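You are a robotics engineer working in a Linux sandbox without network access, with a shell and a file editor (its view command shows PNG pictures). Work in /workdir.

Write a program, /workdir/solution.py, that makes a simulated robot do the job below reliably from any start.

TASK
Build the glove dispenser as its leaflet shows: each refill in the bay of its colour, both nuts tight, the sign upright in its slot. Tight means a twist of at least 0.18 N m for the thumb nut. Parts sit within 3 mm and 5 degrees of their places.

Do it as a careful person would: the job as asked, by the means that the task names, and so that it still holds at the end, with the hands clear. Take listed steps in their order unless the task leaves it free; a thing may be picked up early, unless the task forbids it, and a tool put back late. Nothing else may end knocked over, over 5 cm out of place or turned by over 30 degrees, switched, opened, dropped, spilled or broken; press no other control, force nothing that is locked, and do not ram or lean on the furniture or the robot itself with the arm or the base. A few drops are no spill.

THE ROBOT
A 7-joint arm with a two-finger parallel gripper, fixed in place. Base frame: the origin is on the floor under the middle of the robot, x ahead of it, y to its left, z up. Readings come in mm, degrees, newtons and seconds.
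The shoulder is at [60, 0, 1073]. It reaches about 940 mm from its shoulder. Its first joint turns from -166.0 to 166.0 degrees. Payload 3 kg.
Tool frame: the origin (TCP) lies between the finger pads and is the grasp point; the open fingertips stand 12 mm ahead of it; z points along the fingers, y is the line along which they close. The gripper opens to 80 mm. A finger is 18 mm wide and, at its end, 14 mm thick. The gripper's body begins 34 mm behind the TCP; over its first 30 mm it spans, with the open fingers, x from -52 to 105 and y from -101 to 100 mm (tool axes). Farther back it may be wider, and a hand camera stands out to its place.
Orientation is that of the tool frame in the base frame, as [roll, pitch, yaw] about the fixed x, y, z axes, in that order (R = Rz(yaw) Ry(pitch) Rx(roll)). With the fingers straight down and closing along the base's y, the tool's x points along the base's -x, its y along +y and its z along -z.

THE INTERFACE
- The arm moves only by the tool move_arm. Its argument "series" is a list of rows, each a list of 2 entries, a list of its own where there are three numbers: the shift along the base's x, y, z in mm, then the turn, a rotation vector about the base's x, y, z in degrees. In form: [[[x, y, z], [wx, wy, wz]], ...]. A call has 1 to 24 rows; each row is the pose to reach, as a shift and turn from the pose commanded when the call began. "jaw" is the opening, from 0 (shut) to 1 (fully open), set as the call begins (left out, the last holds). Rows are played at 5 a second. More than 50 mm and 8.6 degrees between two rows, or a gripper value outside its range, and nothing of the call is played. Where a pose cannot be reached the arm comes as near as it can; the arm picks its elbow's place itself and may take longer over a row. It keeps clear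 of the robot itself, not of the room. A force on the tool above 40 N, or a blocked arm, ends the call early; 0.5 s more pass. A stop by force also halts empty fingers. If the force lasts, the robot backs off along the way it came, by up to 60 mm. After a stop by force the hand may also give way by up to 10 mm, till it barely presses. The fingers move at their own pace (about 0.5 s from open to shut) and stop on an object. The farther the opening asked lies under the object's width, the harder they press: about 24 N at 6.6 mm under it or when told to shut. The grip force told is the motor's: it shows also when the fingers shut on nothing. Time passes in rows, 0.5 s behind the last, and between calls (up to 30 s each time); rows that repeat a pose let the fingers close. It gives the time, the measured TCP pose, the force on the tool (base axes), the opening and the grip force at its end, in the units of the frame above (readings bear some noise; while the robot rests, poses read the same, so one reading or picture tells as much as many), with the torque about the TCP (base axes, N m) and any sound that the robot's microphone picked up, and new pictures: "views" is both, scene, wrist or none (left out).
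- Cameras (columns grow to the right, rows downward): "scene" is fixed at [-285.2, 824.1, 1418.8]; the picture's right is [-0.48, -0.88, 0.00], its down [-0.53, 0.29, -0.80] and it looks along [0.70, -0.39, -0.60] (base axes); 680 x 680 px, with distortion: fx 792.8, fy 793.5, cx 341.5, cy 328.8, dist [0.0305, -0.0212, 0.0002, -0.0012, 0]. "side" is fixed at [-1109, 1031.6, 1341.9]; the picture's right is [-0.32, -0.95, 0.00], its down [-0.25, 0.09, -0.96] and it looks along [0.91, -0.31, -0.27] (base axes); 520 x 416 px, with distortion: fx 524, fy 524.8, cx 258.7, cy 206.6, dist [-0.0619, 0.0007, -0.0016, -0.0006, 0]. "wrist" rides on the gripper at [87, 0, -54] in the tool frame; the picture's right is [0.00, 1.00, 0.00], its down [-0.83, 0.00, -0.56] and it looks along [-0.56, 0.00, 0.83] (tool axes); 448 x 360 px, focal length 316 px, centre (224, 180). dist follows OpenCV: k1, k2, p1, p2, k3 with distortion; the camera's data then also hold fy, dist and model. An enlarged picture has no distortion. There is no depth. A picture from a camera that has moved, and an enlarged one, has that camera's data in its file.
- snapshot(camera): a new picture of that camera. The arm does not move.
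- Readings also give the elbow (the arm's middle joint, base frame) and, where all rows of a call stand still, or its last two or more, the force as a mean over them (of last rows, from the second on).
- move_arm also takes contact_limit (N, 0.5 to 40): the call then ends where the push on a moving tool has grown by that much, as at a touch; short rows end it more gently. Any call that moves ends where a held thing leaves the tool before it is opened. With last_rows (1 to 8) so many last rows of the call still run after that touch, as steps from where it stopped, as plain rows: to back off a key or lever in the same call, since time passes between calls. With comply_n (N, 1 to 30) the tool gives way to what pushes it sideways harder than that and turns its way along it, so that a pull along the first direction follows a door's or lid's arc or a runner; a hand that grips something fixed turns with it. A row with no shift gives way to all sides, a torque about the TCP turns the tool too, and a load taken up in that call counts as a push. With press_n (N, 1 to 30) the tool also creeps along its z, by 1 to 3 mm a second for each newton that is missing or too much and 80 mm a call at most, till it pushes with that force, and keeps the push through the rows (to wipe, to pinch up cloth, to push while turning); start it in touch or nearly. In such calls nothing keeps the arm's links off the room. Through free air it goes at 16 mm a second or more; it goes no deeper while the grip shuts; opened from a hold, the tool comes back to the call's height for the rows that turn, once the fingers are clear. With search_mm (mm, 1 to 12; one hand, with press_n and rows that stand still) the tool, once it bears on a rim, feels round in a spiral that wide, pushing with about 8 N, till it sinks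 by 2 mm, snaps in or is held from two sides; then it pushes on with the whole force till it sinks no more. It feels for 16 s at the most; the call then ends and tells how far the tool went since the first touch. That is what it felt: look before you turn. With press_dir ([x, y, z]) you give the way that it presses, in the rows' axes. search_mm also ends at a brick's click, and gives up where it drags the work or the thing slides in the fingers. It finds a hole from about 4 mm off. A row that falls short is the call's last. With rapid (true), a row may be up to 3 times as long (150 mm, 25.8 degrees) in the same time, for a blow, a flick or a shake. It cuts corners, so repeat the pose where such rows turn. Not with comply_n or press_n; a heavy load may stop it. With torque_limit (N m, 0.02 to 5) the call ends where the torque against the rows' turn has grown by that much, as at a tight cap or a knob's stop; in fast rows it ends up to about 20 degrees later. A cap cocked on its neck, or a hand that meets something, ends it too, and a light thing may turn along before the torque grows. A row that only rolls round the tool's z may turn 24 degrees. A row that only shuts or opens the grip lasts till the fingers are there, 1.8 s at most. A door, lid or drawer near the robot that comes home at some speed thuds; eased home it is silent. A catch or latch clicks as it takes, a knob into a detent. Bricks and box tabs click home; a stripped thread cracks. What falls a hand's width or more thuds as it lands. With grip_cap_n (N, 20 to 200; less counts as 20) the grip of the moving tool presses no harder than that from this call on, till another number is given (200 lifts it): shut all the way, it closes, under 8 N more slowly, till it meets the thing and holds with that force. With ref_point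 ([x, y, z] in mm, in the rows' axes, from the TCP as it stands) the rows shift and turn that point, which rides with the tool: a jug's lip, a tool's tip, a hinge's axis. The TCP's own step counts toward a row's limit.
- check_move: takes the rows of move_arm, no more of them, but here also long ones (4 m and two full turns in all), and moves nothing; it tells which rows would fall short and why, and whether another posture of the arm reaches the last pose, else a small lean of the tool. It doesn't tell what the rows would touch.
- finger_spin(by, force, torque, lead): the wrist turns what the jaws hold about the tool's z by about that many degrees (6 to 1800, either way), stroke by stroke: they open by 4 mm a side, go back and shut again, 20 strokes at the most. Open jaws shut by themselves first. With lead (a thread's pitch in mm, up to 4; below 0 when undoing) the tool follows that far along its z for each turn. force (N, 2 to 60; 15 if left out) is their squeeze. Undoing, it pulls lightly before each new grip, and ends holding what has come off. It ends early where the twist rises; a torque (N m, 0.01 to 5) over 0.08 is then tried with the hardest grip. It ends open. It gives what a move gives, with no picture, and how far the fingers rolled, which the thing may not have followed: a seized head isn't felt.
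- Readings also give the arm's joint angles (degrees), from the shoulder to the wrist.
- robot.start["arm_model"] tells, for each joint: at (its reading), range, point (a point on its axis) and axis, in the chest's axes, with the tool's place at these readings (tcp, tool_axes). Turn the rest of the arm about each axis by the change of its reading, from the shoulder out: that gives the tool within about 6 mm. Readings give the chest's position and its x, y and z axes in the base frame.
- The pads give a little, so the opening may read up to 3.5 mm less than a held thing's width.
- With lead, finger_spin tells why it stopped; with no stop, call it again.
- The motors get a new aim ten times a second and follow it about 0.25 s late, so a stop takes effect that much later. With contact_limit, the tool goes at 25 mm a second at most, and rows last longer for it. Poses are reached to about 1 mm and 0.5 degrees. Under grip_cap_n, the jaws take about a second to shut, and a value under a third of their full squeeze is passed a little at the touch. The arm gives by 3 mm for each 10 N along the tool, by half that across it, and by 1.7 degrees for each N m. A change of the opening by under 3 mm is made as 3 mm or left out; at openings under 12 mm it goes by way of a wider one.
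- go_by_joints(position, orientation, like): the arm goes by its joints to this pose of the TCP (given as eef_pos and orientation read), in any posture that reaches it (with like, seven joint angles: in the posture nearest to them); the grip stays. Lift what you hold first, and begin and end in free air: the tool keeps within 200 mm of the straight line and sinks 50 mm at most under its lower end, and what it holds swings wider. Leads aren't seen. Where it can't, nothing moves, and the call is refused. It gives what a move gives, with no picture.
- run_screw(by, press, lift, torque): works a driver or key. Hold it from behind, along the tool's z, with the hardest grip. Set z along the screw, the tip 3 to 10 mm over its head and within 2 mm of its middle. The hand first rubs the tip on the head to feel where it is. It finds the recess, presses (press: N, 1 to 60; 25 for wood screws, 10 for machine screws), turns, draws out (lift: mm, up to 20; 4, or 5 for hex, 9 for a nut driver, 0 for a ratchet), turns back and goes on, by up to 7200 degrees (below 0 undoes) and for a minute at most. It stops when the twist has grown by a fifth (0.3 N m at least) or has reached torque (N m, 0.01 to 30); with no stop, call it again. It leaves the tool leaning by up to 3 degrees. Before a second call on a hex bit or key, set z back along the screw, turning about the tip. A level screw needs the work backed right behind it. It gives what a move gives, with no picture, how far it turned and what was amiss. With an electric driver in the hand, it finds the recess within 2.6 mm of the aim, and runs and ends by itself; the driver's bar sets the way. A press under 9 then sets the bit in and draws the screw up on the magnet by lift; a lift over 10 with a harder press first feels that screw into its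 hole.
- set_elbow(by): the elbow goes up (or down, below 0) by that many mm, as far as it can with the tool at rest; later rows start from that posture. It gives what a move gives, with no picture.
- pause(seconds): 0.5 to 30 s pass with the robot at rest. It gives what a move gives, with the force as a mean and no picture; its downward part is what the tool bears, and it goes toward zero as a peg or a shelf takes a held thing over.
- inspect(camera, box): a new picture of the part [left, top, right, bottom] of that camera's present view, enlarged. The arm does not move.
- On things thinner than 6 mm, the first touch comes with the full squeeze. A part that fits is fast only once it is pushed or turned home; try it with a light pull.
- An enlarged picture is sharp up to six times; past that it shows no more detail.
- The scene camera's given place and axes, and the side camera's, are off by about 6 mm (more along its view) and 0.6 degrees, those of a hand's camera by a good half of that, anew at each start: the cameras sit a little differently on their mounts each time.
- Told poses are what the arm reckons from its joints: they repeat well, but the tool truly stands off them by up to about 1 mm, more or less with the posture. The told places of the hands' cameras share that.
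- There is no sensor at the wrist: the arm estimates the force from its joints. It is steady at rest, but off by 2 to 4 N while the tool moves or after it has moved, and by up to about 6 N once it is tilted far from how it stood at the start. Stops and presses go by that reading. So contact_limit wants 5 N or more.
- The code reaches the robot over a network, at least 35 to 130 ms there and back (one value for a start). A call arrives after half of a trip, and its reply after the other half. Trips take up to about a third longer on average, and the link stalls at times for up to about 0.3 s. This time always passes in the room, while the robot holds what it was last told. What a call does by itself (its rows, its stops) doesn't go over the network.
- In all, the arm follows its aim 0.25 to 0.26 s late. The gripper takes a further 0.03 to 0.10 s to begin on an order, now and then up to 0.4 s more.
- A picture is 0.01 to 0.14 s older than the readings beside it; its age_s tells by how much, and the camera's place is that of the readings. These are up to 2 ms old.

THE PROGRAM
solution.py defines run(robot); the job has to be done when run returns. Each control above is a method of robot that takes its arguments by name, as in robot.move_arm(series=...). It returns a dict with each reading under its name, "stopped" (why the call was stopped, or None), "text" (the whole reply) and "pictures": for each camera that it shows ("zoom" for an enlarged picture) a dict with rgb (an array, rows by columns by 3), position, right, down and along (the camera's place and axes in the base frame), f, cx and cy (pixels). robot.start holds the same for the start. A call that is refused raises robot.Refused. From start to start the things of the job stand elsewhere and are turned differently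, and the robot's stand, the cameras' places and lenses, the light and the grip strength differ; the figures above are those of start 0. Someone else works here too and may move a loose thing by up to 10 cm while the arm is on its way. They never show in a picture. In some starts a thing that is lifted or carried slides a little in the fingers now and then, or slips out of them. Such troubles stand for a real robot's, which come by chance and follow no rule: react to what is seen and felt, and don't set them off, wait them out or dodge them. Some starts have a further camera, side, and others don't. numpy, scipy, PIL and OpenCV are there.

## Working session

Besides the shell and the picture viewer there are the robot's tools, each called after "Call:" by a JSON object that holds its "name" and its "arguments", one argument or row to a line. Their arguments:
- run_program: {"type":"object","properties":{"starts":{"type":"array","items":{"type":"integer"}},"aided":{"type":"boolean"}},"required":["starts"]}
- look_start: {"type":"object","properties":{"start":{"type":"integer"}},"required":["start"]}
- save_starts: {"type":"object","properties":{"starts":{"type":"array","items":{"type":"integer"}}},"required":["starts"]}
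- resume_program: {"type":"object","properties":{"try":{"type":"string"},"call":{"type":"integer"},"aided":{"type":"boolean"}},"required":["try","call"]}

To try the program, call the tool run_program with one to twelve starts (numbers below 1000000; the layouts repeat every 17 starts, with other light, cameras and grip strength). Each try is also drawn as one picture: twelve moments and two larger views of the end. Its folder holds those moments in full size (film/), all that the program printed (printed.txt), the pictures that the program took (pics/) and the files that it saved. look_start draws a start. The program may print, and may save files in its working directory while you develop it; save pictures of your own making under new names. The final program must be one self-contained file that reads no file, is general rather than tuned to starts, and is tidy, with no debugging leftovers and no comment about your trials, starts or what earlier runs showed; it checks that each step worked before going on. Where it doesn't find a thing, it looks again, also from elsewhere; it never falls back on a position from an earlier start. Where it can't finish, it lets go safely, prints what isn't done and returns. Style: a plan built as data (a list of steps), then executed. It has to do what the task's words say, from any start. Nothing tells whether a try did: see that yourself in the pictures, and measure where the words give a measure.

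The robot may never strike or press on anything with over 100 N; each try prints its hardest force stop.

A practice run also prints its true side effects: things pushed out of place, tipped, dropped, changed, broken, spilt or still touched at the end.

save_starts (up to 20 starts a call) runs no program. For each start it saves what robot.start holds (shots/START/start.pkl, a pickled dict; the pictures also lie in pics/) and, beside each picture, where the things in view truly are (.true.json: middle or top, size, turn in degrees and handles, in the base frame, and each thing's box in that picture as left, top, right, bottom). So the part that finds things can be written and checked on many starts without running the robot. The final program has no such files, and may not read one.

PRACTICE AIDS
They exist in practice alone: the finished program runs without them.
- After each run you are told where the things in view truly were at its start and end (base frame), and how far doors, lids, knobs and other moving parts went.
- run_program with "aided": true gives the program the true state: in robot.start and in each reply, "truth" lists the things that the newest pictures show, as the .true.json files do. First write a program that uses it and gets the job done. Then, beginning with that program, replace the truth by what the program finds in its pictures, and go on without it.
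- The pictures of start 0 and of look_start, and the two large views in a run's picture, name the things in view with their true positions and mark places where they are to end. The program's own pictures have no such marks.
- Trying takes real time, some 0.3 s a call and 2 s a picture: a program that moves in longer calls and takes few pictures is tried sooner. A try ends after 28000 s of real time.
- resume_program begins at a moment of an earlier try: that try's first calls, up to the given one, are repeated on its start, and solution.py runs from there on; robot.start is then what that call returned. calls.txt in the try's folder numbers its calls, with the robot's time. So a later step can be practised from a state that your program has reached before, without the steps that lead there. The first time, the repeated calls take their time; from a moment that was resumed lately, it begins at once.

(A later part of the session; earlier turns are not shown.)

```bash
cd /workdir; cat dev/src/f_bench.py
```

```text
# ---------------------------------------------------------------- looking at the bench

SURE = 0.7      # the share of a thing's edges that a picture must bear out
ROAM = 430      # how far from the base the hand may go for a look
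LEDGES = (2, 22, 82)    # heights over the table at which a fallen part may lie: on a tray, on the bays, on other parts


class Bench:
    """What is known of the things on the table, and the looks that keep it up to date."""

    def __init__(self, arm, start):
        self.arm, self.park = arm, arm.pose
        self.lens = inverse(arm.pose) @ Picture(start["pictures"]["wrist"]).told
        self.mount = np.eye(4)
        self.base = self.base_shape = self.colours = None
        self.parts = [Part(kind) for kind in KIT]

    @property
    def table(self):
        return self.base[2, 3] - PLATE_HEIGHT if self.base is not None else self.arm.shoulder[2] - 300

    @property
    def held(self):
        return next((part for part in self.parts if part.grip is not None), None)

    def safe_height(self, tool):
        """The least height of the TCP at which the hand, turned like this, and its load pass over everything."""
        part, turned = self.held, at_height(tool, 0)
        hang = -lowest(placed(finger_boxes(OPENING) + body_boxes(), turned))
        return self.table + 160 + max(hang, 5 - lowest(boxes_of(part.kind.shape, turned @ part.grip)) if part else 0)

    def boxes(self, without=None, base=True, fitted=True):
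        """Solid boxes of the things whose places are known."""
        known = [part for part in self.parts
                 if part.pose is not None and part is not without and (fitted or part.seat is None)]
        return [box for part in known for box in part.boxes()] + (boxes_of(self.base_shape, self.base) if base else [])

    def picture(self, data):
        return Picture(data, self.mount, placed(finger_boxes(self.arm.gap), self.arm.pose))

    def snap(self):
        self.arm.rest()
        if self.held:
            self.held.pose = self.arm.pose @ self.held.grip
        return self.picture(self.arm.ask("snapshot", camera="wrist")["pictures"]["wrist"])

    def zoom(self, whole, points, margin):
        """An enlarged picture of the part of the present view that holds the points."""
        pixels = np.clip(whole.project(np.array(points))[0], 0, whole.size)
        half = whole.size / 2 * np.clip(((np.ptp(pixels, axis=0) + 2 * margin) / whole.size).max(), 1 / 6, 0.8)
        middle = np.clip((pixels.min(0) + pixels.max(0)) / 2, half, whole.size - half)
        box = [int(value) for value in np.r_[middle - half, middle + half]]
        return self.picture(self.arm.ask("inspect", camera="wrist", box=box)["pictures"]["zoom"])

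    def travel(self, goal):
        """Go up, across and down to the goal. An empty hand opens on the way."""
        arm, safe = self.arm, max(self.safe_height(self.arm.pose), self.safe_height(goal))
        options = {} if self.held else {"jaw": 1.0}
        if np.linalg.norm(difference(arm.pose, goal)[:2]) > 15 or apart(arm.pose, goal)[1] > 10:
            if arm.pose[2, 3] < safe - 3:
                arm.move(at_height(arm.pose, safe), step=30)
            if goal[2, 3] < safe - 3:
                arm.move(at_height(goal, safe), **options)
        arm.move(goal, **options)

    def view_pose(self, target, side, distance, tilt):
        """The tool's pose for a look at the target. The side turns the camera round it, from the robot's side."""
        built_in = np.degrees(np.arccos(self.lens[2, 2]))
        tool = hand_pose(NONE, self.arm.azimuth(target) + 180 + side, tilt - built_in)
        camera = tool @ self.lens
        return shift(*(target - camera[:3, 2] * distance - camera[:3, 3])) @ tool

    def look_at(self, target, side, distance, tilt):
        """Take a picture from the view asked for, or from the nearest one that the arm reaches with ease."""
        if side is None:
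            side = wrap(heading_of(self.arm.pose) - self.arm.azimuth(target) - 180)
        options = [(self.view_pose(target, side * share, distance, tilt + more), 3 * (1 - share) + more / 15)
                   for share in (1, 0.85, 0.7, 0.5, 0) for more in (0, 6, 12, 18, 24, 30)]
        tool = min(options, key=lambda option: self.arm.strain(option[0]) + option[1])[0]
        if self.base is not None:
            out = difference(self.base, tool)[:3] * [1, 1, 0]
            tool = shift(*(unit(out) * min(0, ROAM - np.linalg.norm(out)))) @ tool
        self.travel(at_height(tool, max(tool[2, 3], self.safe_height(tool))))
        return self.snap()

    def around(self, point, swing, radius):
        """The point of the table at a radius from the shoulder, swung round it from the given point."""
        return carry(turn(Z, self.arm.azimuth(point) + swing), X * radius) + [*self.arm.shoulder[:2], self.table]

    # the base

    def assembly(self, colours):
        """The shape of the base with all that has been fitted to it."""
        shape = base_shape(colours)
        for part in self.parts:
            if part.seat is not None:
                shape.add(part.kind.shape, part.seat)
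        return shape

    def place_base(self, pose):
        self.base = pose
        for part in self.parts:
            if part.seat is not None:
                part.pose = pose @ part.seat

    def spot_base(self, picture):
        """Seek the base in a picture, by its labels and near its last place. Gives its fit, or None."""
        guesses = [guess for guess in label_rows(picture) if self.colours in (None, guess[1])]
        guesses += [(pose, self.colours) for pose in near(self.base, 8)] if self.base is not None else []
        boxes = boxes_of(self.held.kind.shape, self.arm.pose @ self.held.grip) if self.held else []
        fits = [(fit_shape([picture], self.assembly(colours), pose, (20, 20, 30, 2, 2, 10), boxes, (6, *RADII)), colours)
                for pose, colours in guesses]
        fit, colours = max(fits, key=lambda entry: entry[0].score, default=(Fit(None), None))
        if fit.support < SURE or fit.seen < 0.25:
            return None
        self.colours, self.base_shape = colours, base_shape(colours)
        self.place_base(level(fit.pose))
        return fit

    def find_base(self):
        """Look for the base with the scene camera; failing that, with the hand camera from several places."""
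        self.travel(self.park)
        scene = Picture(self.arm.ask("snapshot", camera="scene")["pictures"]["scene"])
        if self.spot_base(scene):
            return
        aim = scene.eye + scene.camera[:3, 2] * (self.table - scene.eye[2]) / scene.camera[2, 2]
        for swing, radius in itertools.product((0, 18, -18, 36, -36), (620, 460)):
            target = self.around(aim if self.base is None else self.base[:3, 3], swing, radius)
            if self.spot_base(self.look_at(target, 0, 440, 24)):
                return
        raise BaseMoved("the base is nowhere to be seen")

    def follow_base(self):
        """Find the base again after it has been moved."""
        height = self.base[2, 3]
        self.find_base()
        self.place_base(at_height(self.base, height))
        for side in (0, 60, -60):
            if self.spot_base(self.look_at(self.base[:3, 3], side, 380, 34)):
                self.place_base(at_height(self.base, height))
                return
        raise BaseMoved("the base does not show clearly")

    def calibrate(self):
        """Find how the hand camera sits, from looks at the base from all sides and at the fingers."""
        sightings = []
        for side, tilt in ((-85, 30), (0, 46), (0, 10), (80, 26), (165, 19)):
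            picture = self.look_at(self.base[:3, 3], side, 310, tilt)
            if fit := self.spot_base(picture):
                sightings.append((picture, fit, np.diag([0.6, 0.6, 0.6, 0.06, 0.06, 0.06]) ** 2, None))
        if len(sightings) < 3:
            raise BaseMoved("the base did not show clearly from all sides")
        self.solve_mount(sightings)
        whole, tool = self.snap(), self.arm.pose
        pads = [self.zoom(whole, carry(tool, [[9, side * (self.arm.gap / 2 + 7), 0]]), 45) for side in (1, -1)]
        for pad in pads:
            pad.fingers = []
        fit = best_fit(pads, finger_shape(self.arm.gap), [tool @ shift(z=back) for back in (0, 2, -2, 4, -4)],
                       (2, 2, 2, 0.02, 0.02, 0.02), [], 1, (2, 1.2, 0.7, 0.4, 0.3))
        if fit.support > 0.8:
            self.solve_mount(sightings + [(pads[0], fit, np.diag([0.6, 0.6, 0.4, 9, 9, 9]) ** 2, tool)])

    def solve_mount(self, sightings):
        """Sightings are a picture, a fit, its further uncertainty and the thing's pose if that is known."""
        weights = [np.linalg.cholesky(np.linalg.inv(np.linalg.inv(fit.information) + noise)).T
                   for _, fit, noise, _ in sightings]

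        def residuals(values):
            mount, base = from_twist(values[:6]), level(self.base) @ from_twist(values[6:])
            errors = [weight @ difference(picture.told @ mount @ inverse(picture.camera) @ fit.pose,
                                          base if known is None else known)
                      for (picture, fit, _, known), weight in zip(sightings, weights)]
            return np.concatenate(errors + [values[:6] / [4, 4, 8, 0.4, 0.4, 0.4], values[9:11] / 0.3])

        solution = least_squares(residuals, np.zeros(12))
        if abs(solution.fun).max() > 8:
            raise Trouble("the looks at the base disagree")
        self.mount, self.base = from_twist(solution.x[:6]), level(self.base) @ from_twist(solution.x[6:])

    def refit_base(self, pictures, in_front=()):
        """Bring the base's pose up to date, as the camera sees it from here."""
        fit = best_fit(pictures, self.assembly(self.colours), near(self.base, 4), (1.5, 1.5, 0.7, 0.05, 0.05, 0.3),
                       self.boxes(base=False, fitted=False) + list(in_front), 0.8, (3, 2, 1.2, 0.8, 0.6))
        if fit.support < 0.6:
            raise BaseMoved("the base is not where it was")
        self.place_base(fit.pose)

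    def refine_base(self, close_up):
        """Shift the base's pose so that it is right for the spot that an enlarged picture shows."""
        fit = fit_shape([close_up], self.base_shape, self.base, (1, 1, 0.4, 0.01, 0.01, 0.01), self.boxes(base=False),
                        (1.2, 0.8, 0.5, 0.4))
        if fit.support > SURE:
            self.place_base(fit.pose)

    # the parts in their seats

    def seen_in_seat(self, part, seat, picture):
        """The part's shift and turn from its seat if the picture shows it there, or else None."""
        kind, pose = part.kind, self.base @ seat
        guesses = [pose @ shift(*kind.foot) @ turn(Y, lean) @ shift(*-kind.foot) for lean in kind.leans]
        slack = (1.5, 1.5, 1.5, 1, 1, 0.01 if kind.round else 1)
        fit = best_fit([picture], kind.shape, guesses, slack, self.boxes(without=part), 0.9)
        distance, angle = apart(fit.pose @ shift(*kind.foot), pose @ shift(*kind.foot))
        clear = fit.support > (0.3 if kind is NUT else 0.6)     # a black nut hardly stands out from a dark table
        if clear and fit.colour > 0.4 and fit.seen > 0.15 and distance < 3.5 and angle < 4.3:
            return to_twist(inverse(pose) @ fit.pose)
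        return None

    def book(self, part, seat):
        part.seat, part.pose = seat, self.base @ seat

    def check_seat(self, part, seat, sides=(None, 50, -50)):
        """Look at a seat, from several sides if need be, and book the part as fitted if it sits there."""
        for side in sides:
            picture = self.look_at(carry(self.base @ seat, -part.kind.foot), side, 240, 24)
            self.refit_base([picture], boxes_of(part.kind.shape, self.base @ seat))
            off = self.seen_in_seat(part, seat, picture)
            if off is not None:
                self.book(part, seat @ from_twist(off * [1, 1, 0, 0, part.kind is SIGN, 1]))
                return True
        return False

    def check_all(self):
        """Make sure that every part is still in its seat."""
        unseen = list(self.parts)
        for side in (0, 70, -70, 35, -35):
            picture = self.look_at(carry(self.base, Z * 60), side, 320, 30)
            self.refit_base([picture])
            unseen = [part for part in unseen if self.seen_in_seat(part, part.seat, picture) is None]
            if not unseen:
                return
        raise Trouble("not seen in place: " + ", ".join(part.kind.name for part in unseen))

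    # the loose parts

    def see_loose(self, part):
        """Make sure that a part still stands where it was, and bring its pose up to date."""
        pictures = [self.snap()]
        if part.kind.round:
            pictures.append(self.zoom(pictures[0], [part.pose[:3, 3]], 60))
        slack = {NUT: (4, 4, 1.5, 0.5, 0.5, 0.01), SIGN: (4, 4, 0.1, 0.1, 1, 4)}.get(part.kind, (4, 4, 1.5, 0.5, 0.5, 4))
        fit = best_fit(pictures, part.kind.shape, near(part.pose, 4), slack, self.boxes(without=part), 0.85,
                       axes=part.pose[:3, :3])
        if fit.support < (0.58 if part.kind in (NUT, SIGN) else SURE) or fit.colour < 0.45:
            raise (Trouble if part.seat is None else BaseMoved)(f"the {part.kind.name} is not where it was")
        part.pose = fit.pose

    def accept(self, part, fits):
        """Place a part by the best of the fits that are clear and lie where no other part is known to be."""
        others = self.boxes(without=part, base=False)
        fits = [fit for fit in fits if fit.support > SURE and fit.colour > 0.75 and fit.seen > 0.6
                and clearance(Part(part.kind, fit.pose).boxes(), others) > -3]
        part.pose = max(fits, key=lambda fit: fit.score, default=Fit(None)).pose

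    def spot_part(self, part, picture, middle, reach):
        """Seek a part that stands upright within reach of a point of the table."""
        kind, boxes = part.kind, self.boxes(without=part)
        rest = kind.resting(np.eye(4), self.table + TRAY_FLOOR)
        fits = [fit_shape([picture], kind.shape, guess, (10, 10, 2, 0.5, 0.5, 0.01 if kind.round else 10), boxes)
                for guess in search_picture(picture, kind.shape, [rest], middle, reach, 1 if kind.round else 180, 6)]
        self.accept(part, [fit for fit in fits if clearance(Part(kind, fit.pose).boxes(), boxes) > -3])

    def spot_fallen(self, part, side):
        """Seek a part in any attitude round the place where it was lost, and fit it to looks from three sides."""
        kind, boxes, others = part.kind, self.boxes(without=part), self.boxes(without=part, base=False)
        slack = (12, 12, 12, 10, 10, 0.01 if kind.round else 10)
        target = np.r_[part.last[:2, 3], self.table + 30]
        picture = self.look_at(target, side, 390, 10)
        rests = [kind.resting(pose, self.table + height) for pose in kind.attitudes() for height in LEDGES]
        guesses = [guess for guess in search_picture(picture, kind.shape, rests, target, 150, 1 if kind.round else 360, 3)
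                   if clearance([(guess, kind.shape.half)], others) > -8]
        fits = [fit_shape([picture], kind.shape, guess, slack, boxes, (6, *RADII)) for guess in guesses[:60]]
        fits = sorted(fits, key=lambda fit: -fit.score)[:6]
        if not fits:
            return
        pictures = [picture] + [self.look_at(fits[0].pose[:3, 3], side + more, 330, 30) for more in (70, -70)]
        sight = unit(fits[0].pose[:3, 3] - picture.eye)
        self.accept(part, [best_fit(pictures, kind.shape, [shift(*sight * far) @ fit.pose for far in (0, 7, -7, 14, -14)],
                                    slack, boxes, 0.85) for fit in fits])
        if part.pose is not None:
            part.pose = max((part.pose @ flip for flip in kind.flips), key=lambda pose: pose[2, 2])

    def missing(self):
        return [part for part in self.parts if part.pose is None]

    def confirm(self, part, side):
        """A drawing on the leaflet may pass for a nut from one side, but not from two."""
        place = part.pose[:3, 3]
        for other in (side + 45, side - 45):
            self.spot_part(part, self.look_at(place, other, 400, 22), place, 6)
            if part.pose is not None:
                return

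    def scan(self, target, side, distance):
        """Take one look for the missing parts."""
        sought = self.missing()
        picture = self.look_at(target, side, distance, 20)
        for part in sought:
            self.spot_part(part, picture, target, 300)
        for part in sought:
            if part.kind is NUT and part.pose is not None:
                self.confirm(part, side)
            if part.home is None:
                part.home = part.pose

    def survey(self):
        """Find all the parts: where they last were, fallen near there, or anywhere on the table."""
        middle = self.base[:3, 3]
        radius = np.linalg.norm((middle - self.arm.shoulder)[:2])
        for side in (0, 70, -70):
            lost = [part for part in self.missing() if part.last is not None]
            for part in lost:
                if part.pose is None:
                    self.scan(np.r_[part.last[:2, 3], self.table], side, 400)
            for part in lost:
                if part.pose is None and part.kind is not SIGN:
                    self.spot_fallen(part, side)
            for further, swing in itertools.product((60, 190, -90), (30, -30, 0)):
                if not self.missing():
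                    return
                self.scan(self.around(middle, swing * 620 / max(radius, 500), radius + further), side, 440)
        if self.missing():
            raise Trouble("nowhere to be seen: " + ", ".join(part.kind.name for part in self.missing()))
```

```bash
cd /workdir; sed -n 1,290p dev/src/g_build.py
```

```text
# ---------------------------------------------------------------- handling the parts

TOUCH = 10      # the push, in N, that ends a part's way down
TWIST = 0.35    # the twist, in N m, that the nuts are given
IN_PAD_PLANE = np.array([1, 0, 1, 0, 1, 0])
PITCHES = (0, 7, 14, 20, 26, -8, -16)
CARRY = 153     # how far over the plate a part's foot is carried
HOVER = 12      # how far over its entry a part is lined up
UNFIT = 10      # the cost of a pose that the hand cannot take


@dataclass
class Grasp:
    tool: np.ndarray = None     # the tool's pose that takes the part
    grip: np.ndarray = None     # the part's pose in the tool's frame
    gap: float = None           # the opening on the way in
    seat: np.ndarray = None     # the part's place on the base, either way round
    cost: float = UNFIT


class Builder:
    """Takes parts, brings them to their seats and checks the outcome."""

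    def __init__(self, robot):
        self.arm = Arm(robot)
        self.bench = Bench(self.arm, robot.start)
        self.seat = None        # the place on the base of the part in hand
        self.blocked = []       # the tool's poses that it could not come down to

    # taking

    def risk(self, tool, gap, obstacles):
        """Zero where the hand has room and reach to spare, UNFIT or more where it does not fit."""
        room = clearance(placed(body_boxes(), tool), obstacles)
        finger_room = clearance(placed(finger_boxes(gap), tool), obstacles)
        return (self.arm.strain(tool) + 4 * max(0, 1 - room / 14) ** 2 + max(0, 1 - finger_room / 5)
                + UNFIT * (room < 2 or finger_room < 0.5))

    def seat_risk(self, kind, seat, grip, obstacles):
        viewing = self.viewing_pose(kind, seat, grip, kind.entry + HOVER)
        return (self.risk(self.bench.base @ seat @ inverse(grip), kind.width + 6, obstacles)
                + min(3, self.arm.strain(viewing) / 2))

    def setbacks(self, tool):
        """How often the fingers have met something on their way to about this pose."""
        return sum(apart(tool, other)[0] < 10 and abs(tool[:3, 1] @ other[:3, 1]) > 0.8 for other in self.blocked)

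    def plan_grasp(self, part, seat):
        """The grasp that suits both the part's present place and its seat."""
        kind, obstacles = part.kind, self.bench.boxes(without=part)
        spins = [turn(Z, angle) for angle in range(0, 360, 10 if kind.round else 180)]
        sides = (0, 6, -6, 12, -12, 18, -18) if kind is BAR else (0,)
        holds = [(0.4 * rank + abs(pitch) / 14,
                  hand_pose((0, offset, kind.shape.half[2] - kind.depth + abs(pitch) / 6), 90, pitch))
                 for rank, offset in enumerate(kind.offsets) for pitch in ((0,) if kind.round else PITCHES)]
        ways = sorted(((3 / extra + abs(side) / 8, side, kind.width + extra + 2 * abs(side))
                       for side in sides for extra in (8, 12, 18)), key=first)
        best = Grasp()
        for awkward, hold in sorted(holds, key=first):
            cost, place = min(((awkward + self.seat_risk(kind, seat @ spin, inverse(hold), obstacles), seat @ spin)
                               for spin in spins), key=first)
            for (more, side, gap), spin in itertools.product(ways, spins):
                if cost + more < best.cost:
                    tool = level(part.pose) @ spin @ shift(side) @ hold
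                    total = cost + more + self.risk(tool, gap, obstacles) + 1.5 * self.setbacks(tool)
                    if total < best.cost:
                        best = Grasp(tool, inverse(hold), gap, place, total)
        return best

    def surround(self, part, seat):
        """Set the open fingers round a part, with looks at it on the way. Gives the grasp."""
        arm, bench, kind = self.arm, self.bench, part.kind
        above = None
        for _ in range(4):
            grasp = self.plan_grasp(part, seat)
            if grasp.tool is None:
                raise Trouble(f"no room to take the {kind.name}")
            if above is not None and np.all(np.array(apart(raised(grasp.tool, 60), above)) < (15, 11)):
                break
            above = raised(grasp.tool, 60)
            bench.travel(above)
            bench.see_loose(part)
        clear = kind.depth + FINGER_TIP + 8
        arm.move(raised(grasp.tool, clear), step=20, jaw=grasp.gap / OPENING)
        hold = inverse(level(part.pose)) @ grasp.tool
        bench.see_loose(part)
        grasp.tool = level(part.pose) @ hold
        self.come_down(grasp.tool, clear, kind)
        return grasp

    def come_down(self, tool, distance, kind):
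        """Lower the open fingers round a part, from a distance over the tool's pose."""
        start = backed_off(tool, distance)
        up = difference(tool, start)[:3] / distance
        self.arm.settle(start, start[:3, 3])
        if self.arm.slide(difference(self.arm.pose, tool)[:3] @ up, 5, up, contact_limit=7):
            self.blocked.append(tool)
            raise Trouble(f"the fingers met something on their way round the {kind.name}")

    def take(self, part, grasp):
        """Shut the fingers that stand round a part, and lift it."""
        arm = self.arm
        arm.set_jaws(0)
        if not self.holds(part.kind, grasp.grip):
            self.blocked.append(grasp.tool)
            raise Trouble(f"the fingers missed the {part.kind.name}")
        part.grip = from_twist(to_twist(inverse(arm.pose) @ grasp.tool) * IN_PAD_PLANE) @ grasp.grip
        part.last, self.seat = arm.pose @ part.grip, grasp.seat
        if stop := arm.slide(25, 6):
            raise Trouble(stop)

    def holds(self, kind, grip):
        width = kind.across(grip)
        return max(width - 4, width / 2) < self.arm.gap < width + 1.5

    # standing a fallen part up

    def turning_costs(self, part, poses, holds):
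        """What each hold costs with the part at each of the poses. The wrist had better not lean over the far side."""
        bench, kind, costs = self.bench, part.kind, []
        for pose in poses:
            own, outward = [(pose, kind.shape.half)], carry(turn(Z, self.arm.azimuth(pose[:3, 3])), X)
            floor = shift(*pose[:2, 3], min(lowest(own), bench.table + TRAY_FLOOR) - 10), np.array([400, 400, 10])
            obstacles = bench.boxes(without=part) + own + [floor]
            for awkward, hold in itertools.chain(*holds):
                tool = pose @ hold
                risk = self.risk(tool, kind.opening(inverse(hold)), obstacles) if tool[2, 2] < -0.4 else UNFIT
                lean = 3 * (1 + tool[2, 2]) ** 2 + 8 * min(0, tool[:3, 2] @ outward) ** 2
                costs.append(risk + awkward + lean + 3 * self.setbacks(tool) if risk < UNFIT else np.inf)
        return np.reshape(costs, (len(poses), len(holds), len(holds[0])))

    def plan_turn(self, part):
        """A grasp of a fallen part, and where to set it down: upright, or on end if it needs a second turn."""
        bench, kind, half = self.bench, part.kind, part.kind.shape.half
        homes = [level(other.home) @ turn(Z, angle) for other in bench.parts for angle in (0, 180)
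                 if abs(other.kind.shape.half[1] - half[1]) < 5]
        homes = [home for home in homes if clearance([(home, half)], bench.boxes(without=part)) > 6]
        uprights, ends = ([kind.resting(home @ way, bench.table + TRAY_FLOOR) for home in homes for way in ways]
                          for ways in (kind.flips, [turn(X, 90), turn(X, -90)] if half[0] < half[2] else []))
        holds = [[(abs(along) / 150 + (8 - depth) / 16,
                   turn(Y, roll) @ hand_pose((0, along, half[0 if roll % 180 else 2] - depth), heading, pitch))
                  for along in min(half[1] - 9, 50) * np.array([0, 0.5, -0.5, 1, -1]) for depth in (8, 1, -3)]
                 for roll in (0, 90, 180, 270) for heading in (90, -90) for pitch in range(-60, 61, 15)]
        now, to_upright, to_end = (self.turning_costs(part, poses, holds) for poses in ([part.pose], uprights, ends))
        second_turn = (to_end + to_upright.min(0, initial=np.inf)).min((1, 2), keepdims=True) + UNFIT
        totals = now + np.concatenate([to_upright, to_end + second_turn])
        for cost, goal, way in sorted((costs.min(), *index) for index in np.ndindex(totals.shape[:2])
                                      for costs in [totals[index]] if costs.min() < np.inf)[:60]:
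            hold, rest = holds[way][totals[goal, way].argmin()][1], (uprights + ends)[goal]
            tools = [part.pose @ hold, rest @ hold]
            over = [at_height(tool, bench.table + 260) for tool in tools]
            if self.arm.reaches([over[0], tools[0], *over, tools[1]]):
                return Grasp(tools[0], inverse(hold), kind.opening(inverse(hold)), cost=cost), rest
        raise Trouble(f"no way to stand the {kind.name} up")

    def stand_up(self, part):
        """Take a fallen part, turn it and set it down at a cleared place."""
        grasp, rest = self.plan_turn(part)
        self.bench.travel(backed_off(grasp.tool, 55))
        self.bench.see_loose(part)
        grasp.tool = part.pose @ inverse(grasp.grip)
        self.arm.move(backed_off(grasp.tool, 45), step=20, jaw=grasp.gap / OPENING)
        self.come_down(grasp.tool, 45, part.kind)
        self.take(part, grasp)
        self.set_down(rest)
        self.get_clear()
        part.forget()

    def tidy(self):
        """Find the loose parts, and stand up those that have fallen over."""
        for _ in range(5):
            self.bench.survey()
            fallen = [part for part in self.bench.parts if part.fallen]
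            if not fallen:
                return
            self.stand_up(max(fallen, key=lambda part: part.pose[2, 3]))
        raise Trouble("the parts do not stay upright")

    # bringing to the seat

    def see_load(self, pictures):
        """Bring the held part's pose in the fingers up to date. The sign shows edge-on, which hides how low it hangs."""
        bench, part, tool = self.bench, self.bench.held, self.arm.pose
        sinks = (0,) if part.kind is SIGN else (0, 6, -6)
        slack = (2, 1.5, 2, 0.5, 1.5, 0.01) if part.kind.round else (4, 1.5, max(sinks) / 2 + 0.05, 0.35, 4, 0.25)
        slips = sorted(itertools.product((0, 7, -7), sinks, (0, 6, -6, 12, -12)), key=np.linalg.norm)
        guesses = [tool @ shift(x, 0, z) @ turn(Y, pitch) @ part.grip for x, z, pitch in slips]
        fit = best_fit(pictures, part.kind.shape, guesses, slack, boxes_of(bench.base_shape, bench.base), 0.8,
                       (*RADII, 0.4), tool[:3, :3])
        if fit.support < 0.55 or not self.holds(part.kind, part.grip):
            raise BadGrip(f"the {part.kind.name} does not sit in the fingers as it should")
        part.grip, part.pose = inverse(tool) @ fit.pose, fit.pose

    def over_seat(self, height):
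        """The tool's pose that holds the part at a height over its seat."""
        return self.bench.base @ raised(self.seat, height) @ inverse(self.bench.held.grip)

    def off_seat(self):
        """The held part's shift and turn from its seat, in the seat's axes."""
        return to_twist(inverse(self.bench.base @ self.seat) @ self.arm.pose @ self.bench.held.grip)

    def entry_point(self, kind, seat, grip):
        """Where the part's end on the camera's side first meets the base."""
        return carry(self.bench.base @ raised(seat, kind.entry), kind.corner(grip))

    def viewing_pose(self, kind, seat, grip, height):
        """Over the seat, but held back or aside so that the camera sees the entry past the part."""
        base, entry = self.bench.base, self.entry_point(kind, seat, grip)
        tool = base @ raised(seat, height) @ inverse(grip)
        if kind is BAR:
            return tool @ shift(y=26 * np.sign((base[:3, 3] - entry) @ tool[:3, 1]))
        camera = tool @ self.bench.lens
        sight, forward = camera[:3, :3] @ [0, -0.46, 1], unit(tool[:3, 0] * [1, 1, 0])
        back = (camera[:3, 3] + sight * (entry[2] - camera[2, 3]) / sight[2] - entry) @ forward
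        return shift(*(-np.clip(back, 0, 60 if kind.round else 25) * forward)) @ tool

    def sight(self, height, go):
        """Go to a height over the seat and look at the held part and the base. Gives the close-up of the entry."""
        arm, bench, part = self.arm, self.bench, self.bench.held
        kind, over = part.kind, self.over_seat(height)
        aside = difference(over, self.viewing_pose(kind, self.seat, part.grip, height))[:3]
        options = [shift(*(aside * share)) @ over for share in (1, 0.8, 0.6, 0.4, 0.2)]
        go(next((pose for pose in options if arm.strain(pose) < UNFIT), over))
        whole, entry, corner = bench.snap(), self.entry_point(kind, self.seat, part.grip), kind.corner(part.grip)
        if kind.round or kind is BAR:
            close, own = bench.zoom(whole, [entry], 45), bench.zoom(whole, [carry(part.pose, corner - kind.foot)], 70)
        else:
            close = own = bench.zoom(whole, [entry, carry(part.pose, corner)], 50)
        self.see_load([whole, own])
        bench.refit_base([whole, close])
        if self.risk(self.over_seat(4), kind.width, bench.boxes(without=part)) >= UNFIT:
            raise BadGrip(f"the hand cannot bring the {kind.name} home with this grip")
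        return close

    def gauge(self):
        """Feel how low the sign hangs, by a light touch on the wall of its slot."""
        arm, sign = self.arm, self.bench.held
        self.hover(self.over_seat(SLOT_TOP + 9) @ shift(y=4), SIGN.foot)
        if not arm.slide(-17, 1, contact_limit=6):
            raise Trouble("the sign misses the wall of its slot")
        sign.grip = shift(z=self.off_seat()[2] - SLOT_TOP + 1) @ sign.grip
        arm.slide(HOVER, 3)

    def line_up(self):
        """Bring the held part near its entry, by looks from two heights."""
        kind = self.bench.held.kind
        self.sight(CARRY - carry(self.seat, kind.foot)[2], self.bench.travel)
        if kind is SIGN:
            self.gauge()
        self.bench.refine_base(self.sight(kind.entry + HOVER, self.arm.move))

    def hover(self, goal, point):
        """Come down to a pose just over the entry, with the given point of the held part true to its place."""
        arm = self.arm
        arm.move(raised(goal, 5), step=15, swing=3)
        arm.slide(goal[2, 3] - arm.pose[2, 3], 4)
        arm.settle(goal, carry(goal @ self.bench.held.grip, point))

    def lower(self, push):
        """Lower the held part until it bears, slowly near its seat."""
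        for end, step in ((6, 4), (-3, 1.5)):
            height = self.off_seat()[2]
            if height > end + 2 and self.arm.slide(end - height, step, contact_limit=push):
                return

    def set_in(self):
        """Lower the held part squarely."""
        kind = self.bench.held.kind
        self.hover(self.over_seat(kind.entry + 4), kind.foot)
        if not self.arm.slide(-9, 2, contact_limit=TOUCH):
            self.lower(TOUCH)

    def tip_in(self):
        """Wiggle one corner of the held part between the walls, push it to their end, and bring the other end down."""
        part = self.bench.held
        corner, entry = part.kind.corner(part.grip), part.kind.entry
        end = np.sign(corner[1])

        def tipped(across, along, height, tilt=3.0):
            pose = shift(across, end * along, height) @ shift(*corner) @ turn(X, -end * tilt) @ shift(*-corner)
            return self.bench.base @ self.seat @ pose @ inverse(part.grip)

        start = tipped(0, -2.5, entry + 2)
        wiggle = [tipped(2 * np.sin(k * np.pi / 4), -2.5, entry + 2 - k / 4) for k in range(1, 25)]
        finish = [tipped(0, along, entry - 4) for along in (-1.5, -0.5, 0.5, 1.5, 2, 2)]
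        finish += [tipped(0, 2, height) for height in np.linspace(entry - 5, 3, 6)]
        finish += [tipped(0, 2 * share, 3, 3 * share) for share in (0.8, 0.6, 0.4, 0.2, 0)]
        self.hover(start, corner)
        for origin, poses in ((start, wiggle), (wiggle[-1], finish)):
            if self.arm.play([difference(origin, pose) for pose in poses], contact_limit=1.2 * TOUCH):
```

```bash
cd /workdir; sed -n 290,520p dev/src/g_build.py; cat dev/src/h_plan.py
```

```text
            if self.arm.play([difference(origin, pose) for pose in poses], contact_limit=1.2 * TOUCH):
                return
        self.lower(TOUCH)

    def feel_round(self):
        self.arm.play([np.zeros(6)] * 5, press_n=10, search_mm=3, press_dir=[0, 0, -1])

    def straighten(self, height):
        """Set the held part true about the point where it has entered: a cheek's stud, or the middle of its foot."""
        arm, part = self.arm, self.bench.held
        pivot = part.kind.foot + Z * min(part.kind.entry - height, 2 * part.kind.shape.half[2]) / 2
        pivot = carry(part.grip, pivot + Y * STUD_Y * self.seat[1, 1] * (part.kind is CHEEK))
        goal = self.over_seat(height + 2)
        goal = shift(*(carry(arm.pose, pivot) - carry(goal, pivot))[:2]) @ goal
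        arm.move(goal, step=3, swing=1)
        arm.settle(goal, carry(goal, pivot))

    def insert(self):
        """Bring the held part into its seat. Where it catches on a stud, feel round; where it jams, set it true."""
        arm, bench, part = self.arm, self.bench, self.bench.held
        kind, jam = part.kind, np.inf
        if kind is SIGN or part.caught and not kind.drilled:
            self.tip_in()
        else:
            self.set_in()
        for _ in range(6):
            whole = bench.snap()
            self.see_load([whole, bench.zoom(whole, [arm.pose[:3, 3]], 70)] if kind.round else [whole])
            off = self.off_seat()
            aside, height, tilt = np.linalg.norm(off[:2]), off[2], abs(off[3]) * (not kind.round)
            highest = height + kind.mark * np.radians(tilt)
            if height > -3.5 and highest < (4.5 if kind.drilled else kind.entry - 5) and aside < 7:
                return
            entered = highest < kind.entry - 3
            if not kind.drilled or highest < 4.5 or tilt > 8 or not entered and (aside > 2.5 or tilt > 2):
                break
            if entered and height < jam - 2:
                jam = height
                self.straighten(height)
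                self.lower(1.5 * TOUCH)
            else:
                self.feel_round()
        part.caught = True
        raise Trouble(f"the {kind.name} does not go into its place")

    def open_round(self, kind, width):
        """Open in two steps, so that the fingers neither swing out against a neighbour nor flick the sign over."""
        arm = self.arm
        if kind is SIGN:
            arm.set_jaws(width + 3.5)
            arm.note(arm.ask("pause", seconds=1.5))
        else:
            arm.set_jaws(arm.gap - 1)
        arm.set_jaws(width + kind.leeway)

    def let_go(self):
        arm, part = self.arm, self.bench.held
        if arm.force[2] > 5:
            arm.slide(0.3 * (arm.force[2] - 3), 1)
        width = part.kind.across(part.grip)
        part.pose, part.grip = arm.pose @ part.grip, None
        self.open_round(part.kind, width)

    def set_down(self, pose):
        """Set the held part down at a pose away from its seat."""
        arm, part = self.arm, self.bench.held
        tool = pose @ inverse(part.grip)
        self.bench.travel(raised(tool, 25))
        arm.settle(raised(tool, 25), carry(pose, part.kind.foot) + Z * 25)
        arm.slide(-35, 2, contact_limit=TOUCH)
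        if part.kind is SIGN and arm.pose[2, 3] > tool[2, 3] + 5:
            self.feel_round()
        self.let_go()

    def fell_home(self, part, seat):
        """Whether a part that was lost near its seat sits in it."""
        with contextlib.suppress(BaseMoved):
            return apart(part.last, self.bench.base @ seat)[0] < 130 and self.bench.check_seat(part, seat)
        return False

    def fit(self, place):
        """Bring a part to the named place, and make sure that it sits there."""
        bench = self.bench
        kind, seat = places(bench.colours)[place]
        if not bench.held:
            loose = [part for part in bench.parts if part.kind is kind and part.seat is None]
            if any(part.pose is None and self.fell_home(part, seat) for part in loose):
                return
            self.tidy()
            part = min(loose, key=lambda part: self.plan_grasp(part, seat).cost)
            self.take(part, self.surround(part, seat))
        part = bench.held
        self.line_up()
        self.insert()
        self.let_go()
        if kind is NUT:
            bench.book(part, self.seat)
            return
        part.forget()
        self.arm.slide(40, 8)
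        if not bench.check_seat(part, self.seat):
            raise Trouble(f"the {kind.name} does not sit in its place")

    def steady(self, place):
        """The slot lets the sign lean. If it does, stand it upright between the nearly shut fingers."""
        arm, bench = self.arm, self.bench
        sign, seat = next(part for part in bench.parts if part.kind is SIGN), places(bench.colours)[place][1]
        for _ in range(3):
            if not bench.check_seat(sign, seat, (50, -50, 0)):
                raise Trouble("the sign does not sit in its place")
            if apart(sign.seat, seat)[1] < 1.7:
                return
            sign.pose = bench.base @ seat
            tool = self.plan_grasp(sign, seat).tool
            if tool is None:
                raise Trouble("no room to reach the sign")
            bench.travel(raised(tool, 40))
            self.come_down(tool, 40, SIGN)
            self.open_round(SIGN, SIGN.width)
            arm.slide(40, 8)
        raise Trouble("the sign does not stay upright")

    # the nuts

    def follow_nut(self, nut, home):
        """Keep the open fingers level with a nut on its stud. Gives the nut's height over its home."""
        arm, bench = self.arm, self.bench
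        bench.see_loose(nut)
        point = carry(nut.pose, -NUT.foot - Z * NUT.depth)
        if np.linalg.norm((point - arm.pose[:3, 3])[:2]) < 3.5:
            point[:2] = arm.pose[:2, 3]
        tool = hand_pose(point, heading_of(arm.pose))
        arm.move(tool, step=5)
        arm.settle(tool, point)
        height = (inverse(bench.base @ home) @ nut.pose)[2, 3]
        nut.seat = raised(home, height)
        return height

    def stands_fast(self):
        """Turn a nut on with the hardest grip. Once it stands fast, its facets ripple through the pads."""
        arm = self.arm
        arm.set_jaws(0)
        gaps = []
        for angle in (55, 7, 7, 7, 7, 7, 7, 7):
            arm.move(arm.pose @ turn(Z, angle))
            gaps.append(arm.gap)
        arm.set_jaws(NUT.width + NUT.leeway)
        return np.diff(gaps).max() > 0.15 and np.diff(gaps).min() < -0.15

    def tighten(self, place):
        """Spin the nut at the named place down its stud until it takes the full twist."""
        arm, bench = self.arm, self.bench
        home = raised(places(bench.colours)[place][1], -THREAD)
        nut = next(part for part in bench.parts if part.seat is not None and apart(part.seat, home)[0] < 12)
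        if apart(arm.pose, nut.pose)[0] > 20:
            self.surround(nut, nut.seat)
        for _ in range(8):
            arm.set_jaws(NUT.width + NUT.leeway)
            arm.unwind(60, 220)
            height = self.follow_nut(nut, home)
            if height < 2:
                if self.stands_fast():
                    break
                arm.unwind(60, 220)
            start = arm.pose[2, 3]
            turns = float(np.clip(height + 0.8, 0.5, 5))
            arm.note(arm.ask("finger_spin", by=round(360 * turns), force=60, torque=TWIST, lead=1.0))
            nut.pose = raised(nut.pose, arm.pose[2, 3] - start)
        else:
            raise Trouble("the thumb nut does not come tight")
        arm.slide(40, 8)
        if not bench.check_seat(nut, home):
            raise Trouble("the thumb nut does not sit in its place")

    # the other steps

    def find(self, thing):
        {"base": self.bench.find_base, "parts": self.bench.survey}[thing]()

    def calibrate(self, _):
        self.bench.calibrate()

    def check(self, _):
        self.bench.check_all()

    def withdraw(self, _):
        self.bench.travel(self.bench.park)

    def get_clear(self):
        """Take stock of what the fingers hold, and rise over everything."""
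        arm, bench, part = self.arm, self.bench, self.bench.held
        arm.rest()
        if part and not self.holds(part.kind, part.grip):
            part.pose, part.grip = arm.pose @ part.grip, None
        if not bench.held and arm.reply["finger_force"] > 5:
            arm.set_jaws(arm.gap + 12)
        arm.slide(max(5, bench.safe_height(arm.pose) - arm.pose[2, 3]), 8)

    def put_back(self):
        """Set the held part down where it was taken from."""
        self.set_down(self.bench.held.last)
        self.get_clear()

    def recover(self, trouble):
        """Make ready for another attempt at a step."""
        arm, bench = self.arm, self.bench
        self.get_clear()
        if bench.held and (isinstance(trouble, BadGrip) or self.seat is None):
            self.put_back()
        if not bench.held:
            arm.unwind(10, 10)
            arm.note(arm.ask("set_elbow", by=200))
            for part in bench.parts:
                if part.seat is None:
                    part.forget()
        if bench.base is not None and isinstance(trouble, BaseMoved):
            bench.follow_base()

    def give_up(self):
        """Put down what is held and get the hand out of the way."""
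        for _ in range(ATTEMPTS):
            with contextlib.suppress(Trouble):
                self.get_clear()
                if self.bench.held:
                    self.put_back()
                return


# ---------------------------------------------------------------- the plan

ATTEMPTS = 8


@dataclass(frozen=True)
class Step:
    action: str     # a method of Builder
    thing: str

    def __str__(self):
        return f"{self.action} the {self.thing}"


PLAN = [
    Step("find", "base"),
    Step("calibrate", "hand camera"),
    Step("find", "parts"),
    Step("fit", "left cheek"),
    Step("fit", "right cheek"),
    Step("fit", "blue refill"),
    Step("fit", "green refill"),
    Step("fit", "orange refill"),
    Step("fit", "keeper bar"),
    Step("fit", "left thumb nut"),
    Step("tighten", "left thumb nut"),
    Step("fit", "right thumb nut"),
    Step("tighten", "right thumb nut"),
    Step("fit", "sign"),
    Step("steady", "sign"),
    Step("check", "dispenser"),
    Step("withdraw", "hand"),
]


def carry_out(builder, step):
    """Attempt a step until it works. Gives the last trouble if it never does, or else None."""
    trouble = None
    for _ in range(ATTEMPTS):
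        try:
            if trouble:
                builder.recover(trouble)
            getattr(builder, step.action)(step.thing)
            return None
        except Trouble as new:
            trouble = new
    return trouble


def run(robot):
    builder = Builder(robot)
    for number, step in enumerate(PLAN):
        if trouble := carry_out(builder, step):
            builder.give_up()
            print(f"Could not {step}: {trouble}.")
            print("Not done:", "; ".join(map(str, PLAN[number:])))
            return
    print("The dispenser is built.")
```

```bash
cd /workdir; cat dev/src/b_shapes.py
```

```text
# ---------------------------------------------------------------- models of the kit and of the hand

OPENING = 80.0
FINGER_TIP = 12.0                       # how far the fingertips stand ahead of the TCP
PLATE = np.array([120.0, 87.0, 5.0])    # half sizes; the base's origin is the middle of the plate's top
PLATE_HEIGHT = 12.0
BAY_PITCH = 60.0
LABEL_Y = -75.0
STUD_X, STUD_Y, STUD_TOP = 109.0, 44.0, 97.0
SLOT_Y, SLOT_TOP = 74.5, 16.0
TRAY_FLOOR = 4.0
REFILL_COLOURS = ("blue", "green", "orange")
NONE = np.zeros(3)


class Shape:
    """Edges, colour spots and solid boxes of a thing, in its own frame."""

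    def __init__(self, half=NONE, step=2.5):
        self.half = np.array(half, float)
        self.step = step
        self.curves = []
        self.posts = []     # upright cylinders (x, y, radius, bottom, top), seen by their outline
        self.spots = []     # (point, face normal, colour)
        self.solids = []    # (pose, half sizes)
        self._samples = None

    def curve(self, points, tangents, face, other, dark=NONE, rim=False):
        """An edge between two faces. dark points to its darker side; a rim shows only as an outline."""
        columns = [np.broadcast_to(c, points.shape) for c in (points, unit(tangents), face, other, dark)]
        self.curves.append(np.column_stack(columns + [np.full((len(points), 2), (rim, len(self.curves)))]))

    def line(self, start, end, face, other, dark=NONE, rim=False):
        start, end = np.array(start, float), np.array(end, float)
        count = max(4, int(np.linalg.norm(end - start) / self.step))
        self.curve(np.linspace(start, end, count + 2)[1:-1], end - start, face, other, dark, rim)

    def ring(self, middle, radii, up, slopes=(0, 0), dark=0):
        """A level ellipse between two sloping faces; dark is 1 for a darker inside and -1 for a lighter one."""
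        for quarter in range(4):
            angles = (quarter - 0.5 + (np.arange(7) + 0.5) / 7) * np.pi / 2
            out = np.column_stack([np.cos(angles), np.sin(angles), np.zeros(7)])
            scale = np.r_[np.broadcast_to(radii, 2), 0]
            faces = [up * np.cos(slope) + out * np.sin(slope) for slope in np.radians(slopes)]
            self.curve(middle + out * scale, np.cross(Z, out) * scale, *faces, -dark * out)

    def sides(self, middle, half_x, half_y):
        """The sides of a level rectangle, as start, end and outward direction."""
        for out, along in ((X * half_x, Y * half_y), (Y * half_y, X * half_x)):
            for sign in (1, -1):
                yield middle + sign * out - along, middle + sign * out + along, unit(sign * out)

    def block(self, middle, half, outline=True):
        self.solids.append((shift(*middle), np.array(half, float)))
        if not outline:
            return
        for up in (Z, -Z):
            for start, end, out in self.sides(middle + up * half[2], half[0], half[1]):
                self.line(start, end, up, out)
        for a, b in itertools.product((1, -1), repeat=2):
            self.line(middle + half * [a, b, -1], middle + half * [a, b, 1], a * X, b * Y)

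    def fence(self, middle, inner, outer, height):
        """A black wall round a rectangle on the plate."""
        for start, end, out in self.sides(middle, *outer):
            self.line(start, end, out, out, dark=Z)
            self.line(start + Z * height, end + Z * height, Z, out, dark=-Z - out, rim=True)
        for start, end, out in self.sides(middle, *inner):
            self.line(start, end, -out, -out, dark=Z)
            self.line(start + Z * height, end + Z * height, Z, -out, dark=out - Z, rim=True)
            thick = (np.r_[outer, 0] - np.r_[inner, 0]) * abs(out) / 2
            self.block((start + end + Z * height) / 2 + thick * out,
                       np.r_[outer, 0] * (1 - abs(out)) + thick + Z * height / 2, outline=False)

    def paint(self, colour, face, xs, ys, zs):
        self.spots += [(np.array(point, float), face, colour) for point in itertools.product(xs, ys, zs)]

    def add(self, other, pose):
        """Take in the edges and solids of another shape that stands upright at a pose."""
        for rows in other.curves:
            directions = (rows[:, 3:15].reshape(-1, 4, 3) @ pose[:3, :3].T).transpose(1, 0, 2)
            self.curve(carry(pose, rows[:, :3]), *directions, rim=rows[0, 15])
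        self.solids += placed(other.solids, pose)

    def samples(self):
        if self._samples is None:
            self._samples = np.vstack(self.curves)
        return self._samples

    def edges_from(self, eye):
        """Points, tangents, dark sides and curve numbers of the edges that face an eye, and what must be in view
        for each to show: the point itself or, for a rim, the bit of the plate behind it."""
        rows = self.samples()
        sight = unit(eye - rows[:, :3])
        face, other, rim = (rows[:, 6:9] * sight).sum(1), (rows[:, 9:12] * sight).sum(1), rows[:, 15] > 0
        behind = rows[:, :3] - sight * (rim * rows[:, 2] / np.maximum(sight[:, 2], 0.05))[:, None]
        outlined = (face > 0) & (other <= 0.02) & np.all(abs(behind[:, :2]) < self.half[:2], axis=1)
        found = [np.column_stack([rows[:, :6], rows[:, 12:15], behind, rows[:, 16]])[
            np.where(rim, outlined, np.maximum(face, other) > 0.02)]]
        for number, (x, y, radius, bottom, top) in enumerate(self.posts):
            towards = (eye - [x, y, 0]) * [1, 1, 0]
            sine = radius / max(np.linalg.norm(towards), 1e-6)
            for side in (0, 1) if sine < 0.5 else ():
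                out = unit(towards) * sine + np.cross(Z, unit(towards)) * np.sqrt(1 - sine ** 2) * (2 * side - 1)
                line = np.linspace([x, y, bottom], [x, y, top], max(5, int((top - bottom) / self.step))) + out * radius
                found.append([np.r_[point, Z, NONE, point, len(self.curves) + 2 * number + side] for point in line])
        found = np.vstack(found)
        return found[:, :3], found[:, 3:6], found[:, 6:9], found[:, 12].astype(int), found[:, 9:12]


def base_shape(colours):
    shape = Shape(PLATE, step=4.0)
    shape.block(-Z * PLATE[2], PLATE, outline=False)
    for start, end, out in shape.sides(NONE, PLATE[0] - 0.2, PLATE[1] - 0.2):
        shape.line(start, end, Z, out)
    for x, colour in zip((-BAY_PITCH, 0, BAY_PITCH), colours):
        shape.fence(X * x, (21, 59), (24.5, 62.5), 9.6)
        for start, end, _ in shape.sides(np.array([x, LABEL_Y, 0.8]), 20.1, 9.55):
            shape.line(start, end, Z, Z)
        shape.paint(colour, Z, (x - 15, x + 15), (LABEL_Y - 5, LABEL_Y, LABEL_Y + 5), (0.8,))
    shape.fence(Y * SLOT_Y, (75.5, 2.25), (79.6, 6.25), SLOT_TOP - 1.6)
    for x in (-STUD_X, STUD_X):
        shape.posts += [(x, STUD_Y, 3.0, 4, 78), (x, STUD_Y, 3.0, 85, 94), (x, -STUD_Y, 3.0, 2, 10)]
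        shape.ring(np.array([x, STUD_Y, STUD_TOP]), 2.0, Z)
        shape.block([x, STUD_Y, STUD_TOP / 2], [2.1, 2.1, STUD_TOP / 2], outline=False)
    return shape


def drilled_shape(half, hole_y, colour):
    shape = Shape(half)
    shape.block(NONE, shape.half)
    for sign in (1, -1):
        for y in (hole_y, -hole_y):
            shape.ring(np.array([0, y, sign * half[2]]), 3.8, sign * Z, dark=1)
        shape.paint(colour, sign * Z, (-half[0] / 2, half[0] / 2), np.linspace(-0.8, 0.8, 7) * hole_y, (sign * half[2],))
        shape.paint(colour, sign * X, (sign * half[0],), np.linspace(-0.8, 0.8, 4) * half[1], (-half[2] / 2, half[2] / 2))
        shape.paint(colour, sign * Y, (0,), (sign * half[1],), (-half[2] / 2, 0, half[2] / 2))
    return shape


def refill_shape(colour):
    shape = Shape((20, 58, 36))
    shape.block(NONE, shape.half)
    shape.ring(Z * 36.0, (13.8, 28.1), Z, dark=-1)
    shape.paint(colour, Z, (-14, 0, 14), (-52, -38, 38, 52), (36,))
    shape.paint("white", Z, (-8, 8), (-10, 0, 10), (36,))
    shape.paint(colour, -Z, (-14, 0, 14), (-52, -20, 20, 52), (-36,))
    for sign in (1, -1):
        shape.paint(colour, sign * X, (sign * 20,), (-54, 54), (-5, 10, 25))
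        shape.paint(colour, sign * X, (sign * 20,), (-30, 0, 30), (32,))
        shape.paint(colour, sign * Y, (-17, 17), (sign * 58,), (-30, 0, 30))
    return shape


def nut_shape():
    shape = Shape((13, 13, 7.5))
    shape.block(Z * 1.9, np.array([9, 9, 5.6]), outline=False)
    shape.posts.append((0, 0, 13.2, -2, 6))
    for up, height in ((Z, 7.5), (-Z, -3.75)):
        shape.ring(Z * height - up * 0.6, 13.0, up, (45, 90))
        shape.ring(Z * height, 12.4, up, (0, 45))
        shape.ring(up * 7.5, 3.37, up, dark=1)
        shape.paint("black", up, (-6, 6), (-6, 0, 6), (height,))
    return shape


def sign_shape():
    shape = Shape((2, 75, 67.5))
    shape.block(NONE, shape.half, outline=False)
    shape.paint("white", Z, (0,), np.linspace(-70, 70, 8), (67.5,))
    for start, end, out in shape.sides(Z * 67.5, 2, 75):
        shape.line(start, end, Z, out, dark=out)
    for face in (X, -X):
        shape.line(face * 2 + [0, -75, 27], face * 2 + [0, 75, 27], face, face, dark=Z)
        shape.paint("teal", face, (2 * face[0],), (-70, -64, -58, 58, 64, 70), (38, 47, 56))
        for end in (Y, -Y):
            corner = face * 2 + end * 75 - Z * 67.5
            shape.line(corner, corner + Z * 135, face, end)
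            shape.line(corner, corner - end * 12, face, -Z)
    for end in (Y, -Y):
        shape.line(end * 75 - Z * 67.5 - X * 2, end * 75 - Z * 67.5 + X * 2, end, -Z)
    return shape


def finger_shape(gap):
    """The borders between the black pads and the white fingers, in the tool's frame."""
    shape = Shape(step=1.0)
    for side in (1, -1):
        corner = np.array([8.75, side * (gap / 2 + 9.0), -5.5])
        shape.line(corner + Z, corner + Z * 14, X, X, dark=-side * Y)
        shape.line(corner - side * Y * 1.5, corner - side * Y * 7.5, X, X)
    return shape


def finger_boxes(gap):
    sections = ((-9, FINGER_TIP, 9, 14.5), (-16, -9, 10, 19), (-23, -16, 10.5, 23.5), (-37, -23, 10.5, 26.5))
    return [(shift(0, side * (gap + thick) / 2, (back + front) / 2), np.array([wide, thick / 2, (front - back) / 2]))
            for back, front, wide, thick in sections for side in (1, -1)]


def body_boxes():
    """The gripper's body, the cameras and the wrist, as boxes in the tool's frame."""
    spans = (((-21, 21), (-102, 102), (-130, -35)), ((-53, -21), (-18, 18), (-85, -43)),
             ((72, 106), (-15, 15), (-80, -34)), ((21, 80), (-8, 8), (-105, -66)),
             ((-42, 42), (-92, 92), (-165, -102)))
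    boxes = [(shift(*np.mean(span, 1)), np.ptp(span, axis=1) / 2) for span in spans]
    wrist = [(turn(Z, angle) @ shift(z=-181), np.array([48.0, 20.0, 79.0])) for angle in (0, 45, 90, 135)]
    return boxes + wrist
```

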